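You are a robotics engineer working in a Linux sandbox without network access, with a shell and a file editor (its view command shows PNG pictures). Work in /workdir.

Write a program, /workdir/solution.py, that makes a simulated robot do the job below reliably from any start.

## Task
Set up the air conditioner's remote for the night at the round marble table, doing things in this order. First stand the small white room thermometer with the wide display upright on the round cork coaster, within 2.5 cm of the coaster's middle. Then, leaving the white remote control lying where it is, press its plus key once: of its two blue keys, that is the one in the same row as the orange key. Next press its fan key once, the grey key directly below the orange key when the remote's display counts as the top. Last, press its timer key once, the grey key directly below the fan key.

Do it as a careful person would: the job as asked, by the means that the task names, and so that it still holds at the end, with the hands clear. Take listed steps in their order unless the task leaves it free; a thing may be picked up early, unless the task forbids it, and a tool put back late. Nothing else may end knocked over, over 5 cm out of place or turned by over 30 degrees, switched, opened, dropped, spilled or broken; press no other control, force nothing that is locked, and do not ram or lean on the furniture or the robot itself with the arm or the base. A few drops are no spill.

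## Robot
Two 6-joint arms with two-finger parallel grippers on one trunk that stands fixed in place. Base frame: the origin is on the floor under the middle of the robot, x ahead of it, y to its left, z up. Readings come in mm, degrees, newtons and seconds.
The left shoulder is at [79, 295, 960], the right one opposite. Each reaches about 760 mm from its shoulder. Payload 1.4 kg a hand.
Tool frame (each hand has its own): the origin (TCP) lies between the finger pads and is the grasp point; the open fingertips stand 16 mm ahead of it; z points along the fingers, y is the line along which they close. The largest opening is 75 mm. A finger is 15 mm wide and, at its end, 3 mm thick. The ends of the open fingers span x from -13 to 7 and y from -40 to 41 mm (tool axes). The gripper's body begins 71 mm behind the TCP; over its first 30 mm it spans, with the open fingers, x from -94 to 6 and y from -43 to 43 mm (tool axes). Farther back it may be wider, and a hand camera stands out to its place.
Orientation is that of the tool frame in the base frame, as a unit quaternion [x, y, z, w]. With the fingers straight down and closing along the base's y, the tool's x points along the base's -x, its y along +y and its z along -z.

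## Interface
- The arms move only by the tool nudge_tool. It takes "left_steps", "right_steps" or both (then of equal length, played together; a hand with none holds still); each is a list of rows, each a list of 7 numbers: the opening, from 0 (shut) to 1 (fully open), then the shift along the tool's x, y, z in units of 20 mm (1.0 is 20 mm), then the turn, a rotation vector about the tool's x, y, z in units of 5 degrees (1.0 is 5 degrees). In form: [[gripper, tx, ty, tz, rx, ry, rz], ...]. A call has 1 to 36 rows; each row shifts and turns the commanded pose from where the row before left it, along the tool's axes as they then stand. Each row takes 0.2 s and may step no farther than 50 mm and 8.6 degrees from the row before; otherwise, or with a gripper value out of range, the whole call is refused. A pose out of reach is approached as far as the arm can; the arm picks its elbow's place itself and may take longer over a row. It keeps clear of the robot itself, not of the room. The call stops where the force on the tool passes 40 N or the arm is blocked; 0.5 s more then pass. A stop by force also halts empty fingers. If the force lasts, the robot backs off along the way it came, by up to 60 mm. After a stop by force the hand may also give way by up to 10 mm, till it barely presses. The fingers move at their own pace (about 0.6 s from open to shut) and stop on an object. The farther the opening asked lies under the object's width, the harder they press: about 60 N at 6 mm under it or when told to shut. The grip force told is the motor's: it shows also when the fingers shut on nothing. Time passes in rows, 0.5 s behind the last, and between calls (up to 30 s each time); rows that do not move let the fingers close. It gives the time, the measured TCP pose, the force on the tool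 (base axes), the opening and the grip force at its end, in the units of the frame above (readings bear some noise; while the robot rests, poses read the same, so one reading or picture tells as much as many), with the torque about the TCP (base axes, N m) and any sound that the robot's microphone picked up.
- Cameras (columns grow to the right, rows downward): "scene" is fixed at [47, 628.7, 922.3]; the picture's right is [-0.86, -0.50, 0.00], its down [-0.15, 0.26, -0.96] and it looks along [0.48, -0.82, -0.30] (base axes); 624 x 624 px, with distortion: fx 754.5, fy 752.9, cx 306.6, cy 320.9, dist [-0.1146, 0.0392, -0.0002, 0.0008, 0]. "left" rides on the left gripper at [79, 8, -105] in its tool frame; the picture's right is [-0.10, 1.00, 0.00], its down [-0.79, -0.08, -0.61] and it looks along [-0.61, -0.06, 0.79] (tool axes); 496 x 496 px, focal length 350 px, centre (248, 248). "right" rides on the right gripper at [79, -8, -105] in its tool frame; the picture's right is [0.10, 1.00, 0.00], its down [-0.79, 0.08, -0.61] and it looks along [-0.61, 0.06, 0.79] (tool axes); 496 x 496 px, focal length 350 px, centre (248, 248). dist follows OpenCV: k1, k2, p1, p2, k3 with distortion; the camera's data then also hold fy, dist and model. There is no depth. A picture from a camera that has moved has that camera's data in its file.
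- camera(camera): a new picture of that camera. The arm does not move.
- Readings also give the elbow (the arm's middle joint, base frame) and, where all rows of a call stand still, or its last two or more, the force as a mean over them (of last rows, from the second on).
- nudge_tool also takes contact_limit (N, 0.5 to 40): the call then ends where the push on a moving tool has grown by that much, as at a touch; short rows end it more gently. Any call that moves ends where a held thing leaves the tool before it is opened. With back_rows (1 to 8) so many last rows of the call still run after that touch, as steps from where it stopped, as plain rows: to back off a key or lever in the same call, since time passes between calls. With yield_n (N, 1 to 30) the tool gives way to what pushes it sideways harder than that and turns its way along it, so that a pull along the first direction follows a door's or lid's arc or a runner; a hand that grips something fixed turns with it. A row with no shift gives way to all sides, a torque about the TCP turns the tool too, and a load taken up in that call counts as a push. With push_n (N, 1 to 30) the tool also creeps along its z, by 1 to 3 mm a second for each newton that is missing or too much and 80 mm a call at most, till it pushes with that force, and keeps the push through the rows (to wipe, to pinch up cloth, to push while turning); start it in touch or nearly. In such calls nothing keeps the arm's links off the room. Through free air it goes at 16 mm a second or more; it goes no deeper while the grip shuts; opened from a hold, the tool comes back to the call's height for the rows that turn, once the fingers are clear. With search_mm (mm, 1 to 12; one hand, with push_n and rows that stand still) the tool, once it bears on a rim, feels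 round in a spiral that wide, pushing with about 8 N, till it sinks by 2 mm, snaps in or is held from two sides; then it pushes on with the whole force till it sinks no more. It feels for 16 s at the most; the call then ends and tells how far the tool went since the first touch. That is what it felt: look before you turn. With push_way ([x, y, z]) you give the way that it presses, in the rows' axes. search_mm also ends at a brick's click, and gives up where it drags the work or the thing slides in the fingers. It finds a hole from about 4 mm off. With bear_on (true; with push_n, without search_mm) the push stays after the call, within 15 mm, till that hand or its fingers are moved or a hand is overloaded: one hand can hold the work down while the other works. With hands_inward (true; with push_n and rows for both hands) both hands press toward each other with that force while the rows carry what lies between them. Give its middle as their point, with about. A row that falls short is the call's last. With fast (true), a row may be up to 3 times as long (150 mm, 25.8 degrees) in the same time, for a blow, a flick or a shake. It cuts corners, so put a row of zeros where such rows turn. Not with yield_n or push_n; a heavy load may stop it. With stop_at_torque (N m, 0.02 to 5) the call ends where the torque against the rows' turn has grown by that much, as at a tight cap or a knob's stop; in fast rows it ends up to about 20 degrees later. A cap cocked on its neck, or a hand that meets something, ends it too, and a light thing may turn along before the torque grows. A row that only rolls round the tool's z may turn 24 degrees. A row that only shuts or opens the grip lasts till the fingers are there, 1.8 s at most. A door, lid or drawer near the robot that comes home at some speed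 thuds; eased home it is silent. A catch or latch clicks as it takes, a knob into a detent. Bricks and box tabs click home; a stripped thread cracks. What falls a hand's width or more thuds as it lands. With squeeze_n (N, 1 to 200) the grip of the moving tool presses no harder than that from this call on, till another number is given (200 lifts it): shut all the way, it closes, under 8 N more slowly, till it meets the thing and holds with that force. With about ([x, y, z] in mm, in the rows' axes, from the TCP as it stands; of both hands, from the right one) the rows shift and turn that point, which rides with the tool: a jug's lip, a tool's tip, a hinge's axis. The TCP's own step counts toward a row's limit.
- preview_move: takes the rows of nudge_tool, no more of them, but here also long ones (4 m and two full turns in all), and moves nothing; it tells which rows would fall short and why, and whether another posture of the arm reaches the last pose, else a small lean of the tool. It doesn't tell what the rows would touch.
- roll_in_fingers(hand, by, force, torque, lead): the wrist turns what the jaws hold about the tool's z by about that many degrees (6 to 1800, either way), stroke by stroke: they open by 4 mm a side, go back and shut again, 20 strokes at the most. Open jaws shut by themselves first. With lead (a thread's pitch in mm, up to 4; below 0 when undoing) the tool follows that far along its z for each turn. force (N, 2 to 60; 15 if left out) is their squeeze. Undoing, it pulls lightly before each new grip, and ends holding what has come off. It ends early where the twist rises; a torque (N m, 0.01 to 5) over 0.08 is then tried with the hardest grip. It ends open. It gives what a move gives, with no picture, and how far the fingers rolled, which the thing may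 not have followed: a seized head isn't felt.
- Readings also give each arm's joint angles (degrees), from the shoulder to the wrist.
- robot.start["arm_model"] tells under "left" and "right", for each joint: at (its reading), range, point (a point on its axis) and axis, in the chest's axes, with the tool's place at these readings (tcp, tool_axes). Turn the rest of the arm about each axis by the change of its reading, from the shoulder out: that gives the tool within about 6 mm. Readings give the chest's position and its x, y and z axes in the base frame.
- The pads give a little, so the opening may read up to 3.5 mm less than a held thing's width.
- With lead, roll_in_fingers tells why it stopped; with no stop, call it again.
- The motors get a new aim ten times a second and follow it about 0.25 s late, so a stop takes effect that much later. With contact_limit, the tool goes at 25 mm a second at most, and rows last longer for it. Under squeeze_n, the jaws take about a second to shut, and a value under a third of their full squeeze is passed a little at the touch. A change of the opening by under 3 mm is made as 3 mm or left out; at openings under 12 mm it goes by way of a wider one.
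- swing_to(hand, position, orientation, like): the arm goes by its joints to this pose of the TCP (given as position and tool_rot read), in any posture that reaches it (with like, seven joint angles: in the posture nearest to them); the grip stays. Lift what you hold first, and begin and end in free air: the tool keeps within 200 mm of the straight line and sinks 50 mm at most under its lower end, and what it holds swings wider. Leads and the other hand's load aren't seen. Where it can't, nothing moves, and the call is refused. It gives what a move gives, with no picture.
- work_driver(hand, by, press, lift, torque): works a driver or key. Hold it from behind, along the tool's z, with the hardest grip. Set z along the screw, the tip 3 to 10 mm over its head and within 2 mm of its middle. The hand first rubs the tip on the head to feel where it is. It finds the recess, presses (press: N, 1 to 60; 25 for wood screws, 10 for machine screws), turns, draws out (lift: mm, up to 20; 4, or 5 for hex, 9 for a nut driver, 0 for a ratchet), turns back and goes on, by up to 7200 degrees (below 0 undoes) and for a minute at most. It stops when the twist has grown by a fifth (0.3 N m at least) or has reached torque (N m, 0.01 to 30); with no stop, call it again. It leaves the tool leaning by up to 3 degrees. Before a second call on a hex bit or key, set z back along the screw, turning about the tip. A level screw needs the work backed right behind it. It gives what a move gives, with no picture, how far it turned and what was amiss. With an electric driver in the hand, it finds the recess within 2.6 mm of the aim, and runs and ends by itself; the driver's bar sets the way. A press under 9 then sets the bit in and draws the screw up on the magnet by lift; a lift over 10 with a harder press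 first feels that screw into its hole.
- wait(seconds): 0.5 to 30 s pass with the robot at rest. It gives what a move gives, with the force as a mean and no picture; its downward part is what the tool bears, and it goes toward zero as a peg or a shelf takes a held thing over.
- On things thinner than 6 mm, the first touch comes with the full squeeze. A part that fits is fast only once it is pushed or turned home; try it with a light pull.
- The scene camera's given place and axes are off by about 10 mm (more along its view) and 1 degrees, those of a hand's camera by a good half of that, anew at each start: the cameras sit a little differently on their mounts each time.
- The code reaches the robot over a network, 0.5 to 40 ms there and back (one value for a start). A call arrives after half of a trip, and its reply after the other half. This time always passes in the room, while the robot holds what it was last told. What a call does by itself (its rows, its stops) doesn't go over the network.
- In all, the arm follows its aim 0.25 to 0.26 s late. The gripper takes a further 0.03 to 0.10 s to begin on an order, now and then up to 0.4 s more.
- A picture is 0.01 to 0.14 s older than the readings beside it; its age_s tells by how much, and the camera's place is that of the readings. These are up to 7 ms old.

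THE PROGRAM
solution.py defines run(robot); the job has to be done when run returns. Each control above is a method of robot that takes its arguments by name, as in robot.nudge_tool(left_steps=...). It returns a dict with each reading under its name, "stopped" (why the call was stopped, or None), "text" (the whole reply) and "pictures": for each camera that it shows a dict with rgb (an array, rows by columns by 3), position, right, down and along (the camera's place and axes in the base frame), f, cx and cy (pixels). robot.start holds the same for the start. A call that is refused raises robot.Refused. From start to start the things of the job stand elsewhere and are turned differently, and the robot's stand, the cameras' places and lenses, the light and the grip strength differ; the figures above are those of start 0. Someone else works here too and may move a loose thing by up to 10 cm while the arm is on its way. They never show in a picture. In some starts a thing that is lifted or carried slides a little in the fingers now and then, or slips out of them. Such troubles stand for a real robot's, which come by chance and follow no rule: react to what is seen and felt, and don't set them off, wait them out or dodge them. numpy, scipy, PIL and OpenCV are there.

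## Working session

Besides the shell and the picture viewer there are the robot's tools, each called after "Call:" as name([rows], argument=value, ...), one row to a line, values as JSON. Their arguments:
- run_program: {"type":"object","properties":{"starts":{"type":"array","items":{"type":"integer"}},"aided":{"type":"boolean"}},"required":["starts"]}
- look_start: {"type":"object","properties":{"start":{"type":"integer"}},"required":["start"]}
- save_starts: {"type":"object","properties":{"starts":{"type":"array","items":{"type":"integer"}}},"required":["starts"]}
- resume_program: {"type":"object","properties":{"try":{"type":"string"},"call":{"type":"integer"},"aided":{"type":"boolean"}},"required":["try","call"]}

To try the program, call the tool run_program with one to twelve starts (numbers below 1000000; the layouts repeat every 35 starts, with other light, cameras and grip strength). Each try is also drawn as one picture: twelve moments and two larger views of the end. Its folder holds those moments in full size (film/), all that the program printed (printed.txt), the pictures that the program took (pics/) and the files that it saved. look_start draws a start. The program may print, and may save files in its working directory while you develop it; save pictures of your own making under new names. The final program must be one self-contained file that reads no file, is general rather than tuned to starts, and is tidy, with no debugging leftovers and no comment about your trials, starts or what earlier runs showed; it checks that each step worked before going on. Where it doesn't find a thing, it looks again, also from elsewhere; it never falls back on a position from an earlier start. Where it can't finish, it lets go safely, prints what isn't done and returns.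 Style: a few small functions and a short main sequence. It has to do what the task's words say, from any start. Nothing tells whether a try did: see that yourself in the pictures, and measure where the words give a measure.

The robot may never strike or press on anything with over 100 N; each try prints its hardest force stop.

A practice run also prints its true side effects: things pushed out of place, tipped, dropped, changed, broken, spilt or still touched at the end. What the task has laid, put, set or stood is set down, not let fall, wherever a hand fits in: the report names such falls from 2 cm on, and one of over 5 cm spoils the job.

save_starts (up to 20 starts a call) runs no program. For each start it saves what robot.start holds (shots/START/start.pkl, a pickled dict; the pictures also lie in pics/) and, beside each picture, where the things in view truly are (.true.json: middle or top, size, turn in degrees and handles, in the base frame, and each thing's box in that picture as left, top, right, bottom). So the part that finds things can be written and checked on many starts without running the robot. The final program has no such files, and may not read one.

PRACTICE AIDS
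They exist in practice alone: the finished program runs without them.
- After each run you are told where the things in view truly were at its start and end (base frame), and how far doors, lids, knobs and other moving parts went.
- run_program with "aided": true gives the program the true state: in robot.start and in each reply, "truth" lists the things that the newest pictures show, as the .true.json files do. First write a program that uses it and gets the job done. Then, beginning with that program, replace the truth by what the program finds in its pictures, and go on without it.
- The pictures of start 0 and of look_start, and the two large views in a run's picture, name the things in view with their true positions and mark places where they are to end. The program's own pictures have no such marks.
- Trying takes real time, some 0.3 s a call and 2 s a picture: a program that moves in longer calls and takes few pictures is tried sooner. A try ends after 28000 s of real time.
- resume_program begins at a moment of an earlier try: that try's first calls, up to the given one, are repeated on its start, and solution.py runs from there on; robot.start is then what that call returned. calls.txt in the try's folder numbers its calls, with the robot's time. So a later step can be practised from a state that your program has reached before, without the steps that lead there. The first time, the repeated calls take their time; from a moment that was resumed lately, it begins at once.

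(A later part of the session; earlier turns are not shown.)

Call:
run_program(starts=[124,128,141,146,152,157], aided=true)

```text
start 124: the program ran to its end; ended at 3085 s after 2194 calls; force stops 0; side effects: none; picture: runs/030_start124/film.png
truly, at the start (base frame, mm): room thermometer middle [487.0, 66.0, 592.0], turned -90.0 degrees; coaster top [610.0, 40.0, 556.0], turned -91.0 degrees; white remote plus key middle [468.0, -129.0, 573.0], slid to -0.0 (shut 0.0, open 1.0); white remote fan key middle [446.0, -95.0, 573.0], slid to -0.0 (shut 0.0, open 1.0); white remote timer key middle [427.0, -96.0, 573.0], slid to -0.0 (shut 0.0, open 1.0); white remote light key middle [429.0, -132.0, 573.0], slid to -0.0 (shut 0.0, open 1.0); white remote minus key middle [448.0, -130.0, 573.0], slid to -0.0 (shut 0.0, open 1.0); white remote turbo key middle [428.0, -114.0, 573.0], slid to -0.0 (shut 0.0, open 1.0); white remote swing key middle [447.0, -113.0, 573.0], slid to -0.0 (shut 0.0, open 1.0); white remote mode key middle [467.0, -111.0, 573.0], slid to -0.0 (shut 0.0, open 1.0); white remote control middle [447.0, -113.0, 561.0], turned -86.0 degrees; white remote power key middle [466.0, -94.0, 573.0], slid to -0.0 (shut 0.0, open 1.0); white remote battery lid middle [398.0, -116.0, 552.0], slid to 0.0 (shut 0.0, open 54.0); coaster middle [610.0, 40.0, 553.0], turned -91.0 degrees; remote stand middle [674.0, -162.0, 600.0], turned -90.0 degrees; round marble table middle [494.0, -82.0, 275.0], turned -90.0 degrees
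truly, at the end (base frame, mm): room thermometer middle [487.0, 66.0, 592.0], turned -90.0 degrees; coaster top [610.0, 40.0, 556.0], turned -91.0 degrees; white remote plus key middle [461.0, -134.0, 573.0], slid to -0.0 (shut 0.0, open 1.0); white remote fan key middle [438.0, -100.0, 573.0], slid to -0.0 (shut 0.0, open 1.0); white remote timer key middle [419.0, -102.0, 573.0], slid to -0.0 (shut 0.0, open 1.0); white remote turbo key middle [421.0, -119.0, 573.0], slid to -0.0 (shut 0.0, open 1.0); white remote swing key middle [440.0, -118.0, 573.0], slid to -0.0 (shut 0.0, open 1.0); white remote power key middle [458.0, -99.0, 573.0], slid to -0.0 (shut 0.0, open 1.0); white remote mode key middle [460.0, -116.0, 573.0], slid to -0.0 (shut 0.0, open 1.0); white remote control middle [440.0, -118.0, 561.0], turned -85.0 degrees; white remote light key middle [422.0, -137.0, 573.0], slid to -0.0 (shut 0.0, open 1.0); white remote minus key middle [441.0, -135.0, 573.0], slid to -0.0 (shut 0.0, open 1.0); white remote battery lid middle [391.0, -122.0, 552.0], slid to 0.0 (shut 0.0, open 54.0); round marble table middle [494.0, -82.0, 275.0], turned -90.0 degrees; coaster middle [610.0, 40.0, 553.0], turned -91.0 degrees; remote stand middle [674.0, -162.0, 600.0], turned -90.0 degrees
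truly, parts that move: white remote plus key slides from 0 (shut) to 1 (open) mm: -0 at the start, -0 to 1.2 on the way, -0 at the end; white remote fan key slides from 0 (shut) to 1 (open) mm: -0 at the start, -0 to 1.2 on the way, -0 at the end; white remote timer key slides from 0 (shut) to 1 (open) mm: -0 at the start, -0 to 1.2 on the way, -0 at the end; white remote light key slides from 0 (shut) to 1 (open) mm: -0 at the start, -0 to -0 on the way, -0 at the end; white remote minus key slides from 0 (shut) to 1 (open) mm: -0 at the start, -0 to -0 on the way, -0 at the end; white remote turbo key slides from 0 (shut) to 1 (open) mm: -0 at the start, -0 to -0 on the way, -0 at the end; white remote swing key slides from 0 (shut) to 1 (open) mm: -0 at the start, -0 to -0 on the way, -0 at the end; white remote mode key slides from 0 (shut) to 1 (open) mm: -0 at the start, -0 to -0 on the way, -0 at the end
heard  looks 0

start 128: the program ran to its end; ended at 3190 s after 2221 calls; force stops 0; side effects: none; picture: runs/030_start128/film.png
truly, at the start (base frame, mm): room thermometer middle [492.0, -13.0, 592.0], turned -90.0 degrees; coaster top [598.0, 103.0, 556.0], turned -61.0 degrees; white remote plus key middle [418.0, -129.0, 573.0], slid to -0.0 (shut 0.0, open 1.0); white remote fan key middle [396.0, -95.0, 573.0], slid to -0.0 (shut 0.0, open 1.0); white remote timer key middle [377.0, -96.0, 573.0], slid to -0.0 (shut 0.0, open 1.0); white remote minus key middle [398.0, -130.0, 573.0], slid to -0.0 (shut 0.0, open 1.0); white remote light key middle [379.0, -131.0, 573.0], slid to -0.0 (shut 0.0, open 1.0); white remote mode key middle [417.0, -111.0, 573.0], slid to -0.0 (shut 0.0, open 1.0); white remote swing key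 middle [397.0, -113.0, 573.0], slid to -0.0 (shut 0.0, open 1.0); white remote turbo key middle [378.0, -114.0, 573.0], slid to -0.0 (shut 0.0, open 1.0); white remote control middle [397.0, -113.0, 561.0], turned -86.0 degrees; white remote power key middle [416.0, -94.0, 573.0], slid to -0.0 (shut 0.0, open 1.0); white remote battery lid middle [348.0, -116.0, 552.0], slid to 0.0 (shut 0.0, open 54.0); remote stand middle [624.0, -162.0, 600.0], turned -90.0 degrees; coaster middle [598.0, 103.0, 553.0], turned -61.0 degrees; round marble table middle [444.0, -82.0, 275.0], turned -90.0 degrees
truly, at the end (base frame, mm): room thermometer middle [492.0, -13.0, 592.0], turned -90.0 degrees; coaster top [598.0, 103.0, 556.0], turned -61.0 degrees; white remote plus key middle [418.0, -128.0, 573.0], slid to -0.0 (shut 0.0, open 1.0); white remote fan key middle [396.0, -94.0, 573.0], slid to -0.0 (shut 0.0, open 1.0); white remote timer key middle [377.0, -96.0, 573.0], slid to -0.0 (shut 0.0, open 1.0); white remote swing key middle [397.0, -112.0, 573.0], slid to -0.0 (shut 0.0, open 1.0); white remote turbo key middle [378.0, -113.0, 573.0], slid to -0.0 (shut 0.0, open 1.0); white remote power key middle [416.0, -93.0, 573.0], slid to -0.0 (shut 0.0, open 1.0); white remote mode key middle [417.0, -110.0, 573.0], slid to -0.0 (shut 0.0, open 1.0); white remote control middle [398.0, -112.0, 561.0], turned -86.0 degrees; white remote minus key middle [398.0, -129.0, 573.0], slid to -0.0 (shut 0.0, open 1.0); white remote light key middle [380.0, -131.0, 573.0], slid to -0.0 (shut 0.0, open 1.0); white remote battery lid middle [348.0, -116.0, 552.0], slid to 0.0 (shut 0.0, open 54.0); round marble table middle [444.0, -82.0, 275.0], turned -90.0 degrees; remote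 stand middle [624.0, -162.0, 600.0], turned -90.0 degrees; coaster middle [598.0, 103.0, 553.0], turned -61.0 degrees
truly, parts that move: white remote plus key slides from 0 (shut) to 1 (open) mm: -0 at the start, -0 to 1.2 on the way, -0 at the end; white remote fan key slides from 0 (shut) to 1 (open) mm: -0 at the start, -0 to 1.2 on the way, -0 at the end; white remote timer key slides from 0 (shut) to 1 (open) mm: -0 at the start, -0 to 1.2 on the way, -0 at the end; white remote minus key slides from 0 (shut) to 1 (open) mm: -0 at the start, -0 to -0 on the way, -0 at the end; white remote light key slides from 0 (shut) to 1 (open) mm: -0 at the start, -0 to -0 on the way, -0 at the end; white remote mode key slides from 0 (shut) to 1 (open) mm: -0 at the start, -0 to -0 on the way, -0 at the end; white remote swing key slides from 0 (shut) to 1 (open) mm: -0 at the start, -0 to -0 on the way, -0 at the end; white remote turbo key slides from 0 (shut) to 1 (open) mm: -0 at the start, -0 to -0 on the way, -0 at the end
heard  looks 0

start 141: the program ran to its end; ended at 3115 s after 2179 calls; force stops 0; side effects: none; picture: runs/030_start141/film.png
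truly, at the start (base frame, mm): room thermometer middle [406.0, -2.0, 592.0], turned -90.0 degrees; coaster top [601.0, 38.0, 556.0], turned -131.0 degrees; white remote plus key middle [418.0, -129.0, 573.0], slid to -0.0 (shut 0.0, open 1.0); white remote fan key middle [396.0, -95.0, 573.0], slid to -0.0 (shut 0.0, open 1.0); white remote timer key middle [377.0, -96.0, 573.0], slid to -0.0 (shut 0.0, open 1.0); white remote light key middle [379.0, -131.0, 573.0], slid to -0.0 (shut 0.0, open 1.0); white remote minus key middle [398.0, -130.0, 573.0], slid to -0.0 (shut 0.0, open 1.0); white remote turbo key middle [378.0, -114.0, 573.0], slid to -0.0 (shut 0.0, open 1.0); white remote swing key middle [397.0, -113.0, 573.0], slid to -0.0 (shut 0.0, open 1.0); white remote mode key middle [417.0, -111.0, 573.0], slid to -0.0 (shut 0.0, open 1.0); white remote control middle [397.0, -113.0, 561.0], turned -86.0 degrees; white remote power key middle [416.0, -94.0, 573.0], slid to -0.0 (shut 0.0, open 1.0); white remote battery lid middle [348.0, -116.0, 552.0], slid to 0.0 (shut 0.0, open 54.0); coaster middle [601.0, 38.0, 553.0], turned -131.0 degrees; round marble table middle [444.0, -82.0, 275.0], turned -90.0 degrees; remote stand middle [624.0, -162.0, 600.0], turned -90.0 degrees
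truly, at the end (base frame, mm): room thermometer middle [406.0, -2.0, 592.0], turned -90.0 degrees; coaster top [601.0, 38.0, 556.0], turned -131.0 degrees; white remote plus key middle [420.0, -131.0, 573.0], slid to -0.0 (shut 0.0, open 1.0); white remote fan key middle [398.0, -97.0, 573.0], slid to -0.0 (shut 0.0, open 1.0); white remote timer key middle [379.0, -98.0, 573.0], slid to -0.0 (shut 0.0, open 1.0); white remote turbo key middle [380.0, -116.0, 573.0], slid to -0.0 (shut 0.0, open 1.0); white remote swing key middle [399.0, -114.0, 573.0], slid to -0.0 (shut 0.0, open 1.0); white remote power key middle [418.0, -96.0, 573.0], slid to -0.0 (shut 0.0, open 1.0); white remote mode key middle [419.0, -113.0, 573.0], slid to -0.0 (shut 0.0, open 1.0); white remote control middle [399.0, -114.0, 561.0], turned -87.0 degrees; white remote light key middle [381.0, -133.0, 573.0], slid to -0.0 (shut 0.0, open 1.0); white remote minus key middle [400.0, -132.0, 573.0], slid to -0.0 (shut 0.0, open 1.0); white remote battery lid middle [350.0, -117.0, 552.0], slid to 0.0 (shut 0.0, open 54.0); round marble table middle [444.0, -82.0, 275.0], turned -90.0 degrees; remote stand middle [624.0, -162.0, 600.0], turned -90.0 degrees; coaster middle [601.0, 38.0, 553.0], turned -131.0 degrees
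truly, parts that move: white remote plus key slides from 0 (shut) to 1 (open) mm: -0 at the start, -0 to 1.2 on the way, -0 at the end; white remote fan key slides from 0 (shut) to 1 (open) mm: -0 at the start, -0 to 1.2 on the way, -0 at the end; white remote timer key slides from 0 (shut) to 1 (open) mm: -0 at the start, -0 to 1.2 on the way, -0 at the end; white remote light key slides from 0 (shut) to 1 (open) mm: -0 at the start, -0 to -0 on the way, -0 at the end; white remote minus key slides from 0 (shut) to 1 (open) mm: -0 at the start, -0 to -0 on the way, -0 at the end; white remote turbo key slides from 0 (shut) to 1 (open) mm: -0 at the start, -0 to -0 on the way, -0 at the end; white remote swing key slides from 0 (shut) to 1 (open) mm: -0 at the start, -0 to -0 on the way, -0 at the end; white remote mode key slides from 0 (shut) to 1 (open) mm: -0 at the start, -0 to -0 on the way, -0 at the end
heard  looks 0

start 146: the program ran to its end; ended at 3145 s after 2224 calls; force stops 0; side effects: none; picture: runs/030_start146/film.png
truly, at the start (base frame, mm): room thermometer middle [366.0, 103.0, 592.0], turned -90.0 degrees; coaster top [478.0, 38.0, 556.0], turned 82.0 degrees; white remote plus key middle [418.0, -129.0, 573.0], slid to -0.0 (shut 0.0, open 1.0); white remote fan key middle [396.0, -95.0, 573.0], slid to -0.0 (shut 0.0, open 1.0); white remote timer key middle [377.0, -96.0, 573.0], slid to -0.0 (shut 0.0, open 1.0); coaster middle [478.0, 38.0, 553.0], turned 82.0 degrees; white remote minus key middle [398.0, -130.0, 573.0], slid to -0.0 (shut 0.0, open 1.0); white remote light key middle [379.0, -131.0, 573.0], slid to -0.0 (shut 0.0, open 1.0); white remote swing key middle [397.0, -113.0, 573.0], slid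 to -0.0 (shut 0.0, open 1.0); white remote turbo key middle [378.0, -114.0, 573.0], slid to -0.0 (shut 0.0, open 1.0); white remote mode key middle [417.0, -111.0, 573.0], slid to -0.0 (shut 0.0, open 1.0); white remote power key middle [416.0, -94.0, 573.0], slid to -0.0 (shut 0.0, open 1.0); white remote control middle [397.0, -113.0, 561.0], turned -86.0 degrees; remote stand middle [624.0, -162.0, 600.0], turned -90.0 degrees; round marble table middle [444.0, -82.0, 275.0], turned -90.0 degrees
truly, at the end (base frame, mm): room thermometer middle [366.0, 103.0, 592.0], turned -90.0 degrees; coaster top [478.0, 38.0, 556.0], turned 82.0 degrees; white remote plus key middle [453.0, -113.0, 573.0], slid to -0.0 (shut 0.0, open 1.0); white remote fan key middle [430.0, -80.0, 573.0], slid to -0.0 (shut 0.0, open 1.0); white remote timer key middle [411.0, -81.0, 573.0], slid to -0.0 (shut 0.0, open 1.0); white remote turbo key middle [413.0, -99.0, 573.0], slid to -0.0 (shut 0.0, open 1.0); white remote swing key middle [432.0, -97.0, 573.0], slid to -0.0 (shut 0.0, open 1.0); white remote power key middle [450.0, -78.0, 573.0], slid to -0.0 (shut 0.0, open 1.0); white remote mode key middle [452.0, -96.0, 573.0], slid to -0.0 (shut 0.0, open 1.0); white remote control middle [432.0, -97.0, 561.0], turned -85.0 degrees; white remote light key middle [414.0, -116.0, 573.0], slid to -0.0 (shut 0.0, open 1.0); white remote minus key middle [433.0, -115.0, 573.0], slid to -0.0 (shut 0.0, open 1.0); round marble table middle [444.0, -82.0, 275.0], turned -90.0 degrees; coaster middle [478.0, 38.0, 553.0], turned 82.0 degrees; remote stand middle [624.0, -162.0, 600.0], turned -90.0 degrees
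truly, parts that move: white remote plus key slides from 0 (shut) to 1 (open) mm: -0 at the start, -0 to 1.2 on the way, -0 at the end; white remote fan key slides from 0 (shut) to 1 (open) mm: -0 at the start, -0 to 1.2 on the way, -0 at the end; white remote timer key slides from 0 (shut) to 1 (open) mm: -0 at the start, -0 to 1.2 on the way, -0 at the end; white remote minus key slides from 0 (shut) to 1 (open) mm: -0 at the start, -0 to -0 on the way, -0 at the end; white remote light key slides from 0 (shut) to 1 (open) mm: -0 at the start, -0 to -0 on the way, -0 at the end; white remote swing key slides from 0 (shut) to 1 (open) mm: -0 at the start, -0 to -0 on the way, -0 at the end; white remote turbo key slides from 0 (shut) to 1 (open) mm: -0 at the start, -0 to -0 on the way, -0 at the end; white remote mode key slides from 0 (shut) to 1 (open) mm: -0 at the start, -0 to -0 on the way, -0 at the end
heard  looks 0

start 152: the program ran to its end; ended at 2189 s after 1660 calls; force stops 0; side effects: none; picture: runs/030_start152/film.png
truly, at the start (base frame, mm): room thermometer middle [320.0, 0.0, 592.0], turned -90.0 degrees; coaster top [515.0, 67.0, 556.0], turned -3.0 degrees; white remote plus key middle [468.0, -79.0, 573.0], slid to -0.0 (shut 0.0, open 1.0); white remote fan key middle [446.0, -45.0, 573.0], slid to -0.0 (shut 0.0, open 1.0); white remote timer key middle [427.0, -46.0, 573.0], slid to -0.0 (shut 0.0, open 1.0); white remote power key middle [466.0, -44.0, 573.0], slid to -0.0 (shut 0.0, open 1.0); coaster middle [515.0, 67.0, 553.0], turned -3.0 degrees; white remote turbo key middle [428.0, -64.0, 573.0], slid to -0.0 (shut 0.0, open 1.0); white remote swing key middle [447.0, -63.0, 573.0], slid to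 -0.0 (shut 0.0, open 1.0); white remote mode key middle [467.0, -61.0, 573.0], slid to -0.0 (shut 0.0, open 1.0); white remote light key middle [429.0, -82.0, 573.0], slid to -0.0 (shut 0.0, open 1.0); white remote control middle [447.0, -63.0, 561.0], turned -86.0 degrees; white remote minus key middle [448.0, -80.0, 573.0], slid to -0.0 (shut 0.0, open 1.0); round marble table middle [494.0, -32.0, 275.0], turned -90.0 degrees; remote stand middle [674.0, -112.0, 600.0], turned -90.0 degrees
truly, at the end (base frame, mm): room thermometer middle [320.0, 0.0, 592.0], turned -90.0 degrees; coaster top [515.0, 67.0, 556.0], turned -3.0 degrees; white remote plus key middle [485.0, -69.0, 573.0], slid to -0.0 (shut 0.0, open 1.0); white remote fan key middle [462.0, -37.0, 573.0], slid to -0.0 (shut 0.0, open 1.0); white remote timer key middle [443.0, -39.0, 573.0], slid to -0.0 (shut 0.0, open 1.0); white remote power key middle [481.0, -35.0, 573.0], slid to -0.0 (shut 0.0, open 1.0); white remote mode key middle [483.0, -52.0, 573.0], slid to -0.0 (shut 0.0, open 1.0); white remote swing key middle [463.0, -54.0, 573.0], slid to -0.0 (shut 0.0, open 1.0); white remote turbo key middle [445.0, -56.0, 573.0], slid to -0.0 (shut 0.0, open 1.0); white remote control middle [464.0, -54.0, 561.0], turned -84.0 degrees; white remote minus key middle [465.0, -72.0, 573.0], slid to -0.0 (shut 0.0, open 1.0); white remote light key middle [446.0, -74.0, 573.0], slid to -0.0 (shut 0.0, open 1.0); white remote battery lid middle [415.0, -60.0, 552.0], slid to 0.0 (shut 0.0, open 54.0); coaster middle [515.0, 67.0, 553.0], turned -3.0 degrees; round marble table middle [495.0, -32.0, 275.0], turned -90.0 degrees; remote stand middle [674.0, -112.0, 600.0], turned -90.0 degrees
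truly, parts that move: white remote plus key slides from 0 (shut) to 1 (open) mm: -0 at the start, -0 to 1.2 on the way, -0 at the end; white remote fan key slides from 0 (shut) to 1 (open) mm: -0 at the start, -0 to 1.2 on the way, -0 at the end; white remote timer key slides from 0 (shut) to 1 (open) mm: -0 at the start, -0 to 1.2 on the way, -0 at the end; white remote power key slides from 0 (shut) to 1 (open) mm: -0 at the start, -0 to -0 on the way, -0 at the end; white remote turbo key slides from 0 (shut) to 1 (open) mm: -0 at the start, -0 to -0 on the way, -0 at the end; white remote swing key slides from 0 (shut) to 1 (open) mm: -0 at the start, -0 to -0 on the way, -0 at the end; white remote mode key slides from 0 (shut) to 1 (open) mm: -0 at the start, -0 to -0 on the way, -0 at the end; white remote light key slides from 0 (shut) to 1 (open) mm: -0 at the start, -0 to -0 on the way, -0 at the end
heard  looks 0

start 157: the program ran to its end; ended at 3091 s after 2186 calls; force stops 0; side effects: none; picture: runs/030_start157/film.png
truly, at the start (base frame, mm): room thermometer middle [303.0, 60.0, 592.0], turned -90.0 degrees; coaster top [437.0, 84.0, 556.0], turned -85.0 degrees; white remote plus key middle [468.0, -79.0, 573.0], slid to -0.0 (shut 0.0, open 1.0); white remote fan key middle [446.0, -45.0, 573.0], slid to -0.0 (shut 0.0, open 1.0); white remote timer key middle [427.0, -46.0, 573.0], slid to -0.0 (shut 0.0, open 1.0); white remote light key middle [429.0, -82.0, 573.0], slid to -0.0 (shut 0.0, open 1.0); white remote minus key middle [448.0, -80.0, 573.0], slid to -0.0 (shut 0.0, open 1.0); white remote turbo key middle [428.0, -64.0, 573.0], slid to -0.0 (shut 0.0, open 1.0); white remote swing key middle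 [447.0, -63.0, 573.0], slid to -0.0 (shut 0.0, open 1.0); white remote mode key middle [467.0, -61.0, 573.0], slid to -0.0 (shut 0.0, open 1.0); white remote battery lid middle [398.0, -66.0, 552.0], slid to 0.0 (shut 0.0, open 54.0); white remote control middle [447.0, -63.0, 561.0], turned -86.0 degrees; coaster middle [437.0, 84.0, 553.0], turned -85.0 degrees; white remote power key middle [466.0, -44.0, 573.0], slid to -0.0 (shut 0.0, open 1.0); round marble table middle [494.0, -32.0, 275.0], turned -90.0 degrees; remote stand middle [674.0, -112.0, 600.0], turned -90.0 degrees
truly, at the end (base frame, mm): room thermometer middle [303.0, 60.0, 592.0], turned -90.0 degrees; coaster top [437.0, 84.0, 556.0], turned -85.0 degrees; white remote plus key middle [461.0, -82.0, 573.0], slid to -0.0 (shut 0.0, open 1.0); white remote fan key middle [438.0, -49.0, 573.0], slid to -0.0 (shut 0.0, open 1.0); white remote timer key middle [419.0, -50.0, 573.0], slid to -0.0 (shut 0.0, open 1.0); white remote turbo key middle [420.0, -68.0, 573.0], slid to -0.0 (shut 0.0, open 1.0); white remote swing key middle [439.0, -66.0, 573.0], slid to -0.0 (shut 0.0, open 1.0); white remote power key middle [458.0, -47.0, 573.0], slid to -0.0 (shut 0.0, open 1.0); white remote light key middle [422.0, -85.0, 573.0], slid to -0.0 (shut 0.0, open 1.0); white remote mode key middle [459.0, -65.0, 573.0], slid to -0.0 (shut 0.0, open 1.0); white remote control middle [440.0, -66.0, 561.0], turned -86.0 degrees; white remote minus key middle [441.0, -84.0, 573.0], slid to -0.0 (shut 0.0, open 1.0); white remote battery lid middle [390.0, -70.0, 552.0], slid to 0.0 (shut 0.0, open 54.0); round marble table middle [495.0, -32.0, 275.0], turned -90.0 degrees; coaster middle [437.0, 84.0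, 553.0], turned -85.0 degrees; remote stand middle [674.0, -112.0, 600.0], turned -90.0 degrees
truly, parts that move: white remote plus key slides from 0 (shut) to 1 (open) mm: -0 at the start, -0 to 1.2 on the way, -0 at the end; white remote fan key slides from 0 (shut) to 1 (open) mm: -0 at the start, -0 to 1.2 on the way, -0 at the end; white remote timer key slides from 0 (shut) to 1 (open) mm: -0 at the start, -0 to 1.2 on the way, -0 at the end; white remote light key slides from 0 (shut) to 1 (open) mm: -0 at the start, -0 to -0 on the way, -0 at the end; white remote minus key slides from 0 (shut) to 1 (open) mm: -0 at the start, -0 to -0 on the way, -0 at the end; white remote turbo key slides from 0 (shut) to 1 (open) mm: -0 at the start, -0 to -0 on the way, -0 at the end; white remote swing key slides from 0 (shut) to 1 (open) mm: -0 at the start, -0 to -0 on the way, -0 at the end; white remote mode key slides from 0 (shut) to 1 (open) mm: -0 at the start, -0 to -0 on the way, -0 at the end
heard  looks 0
```

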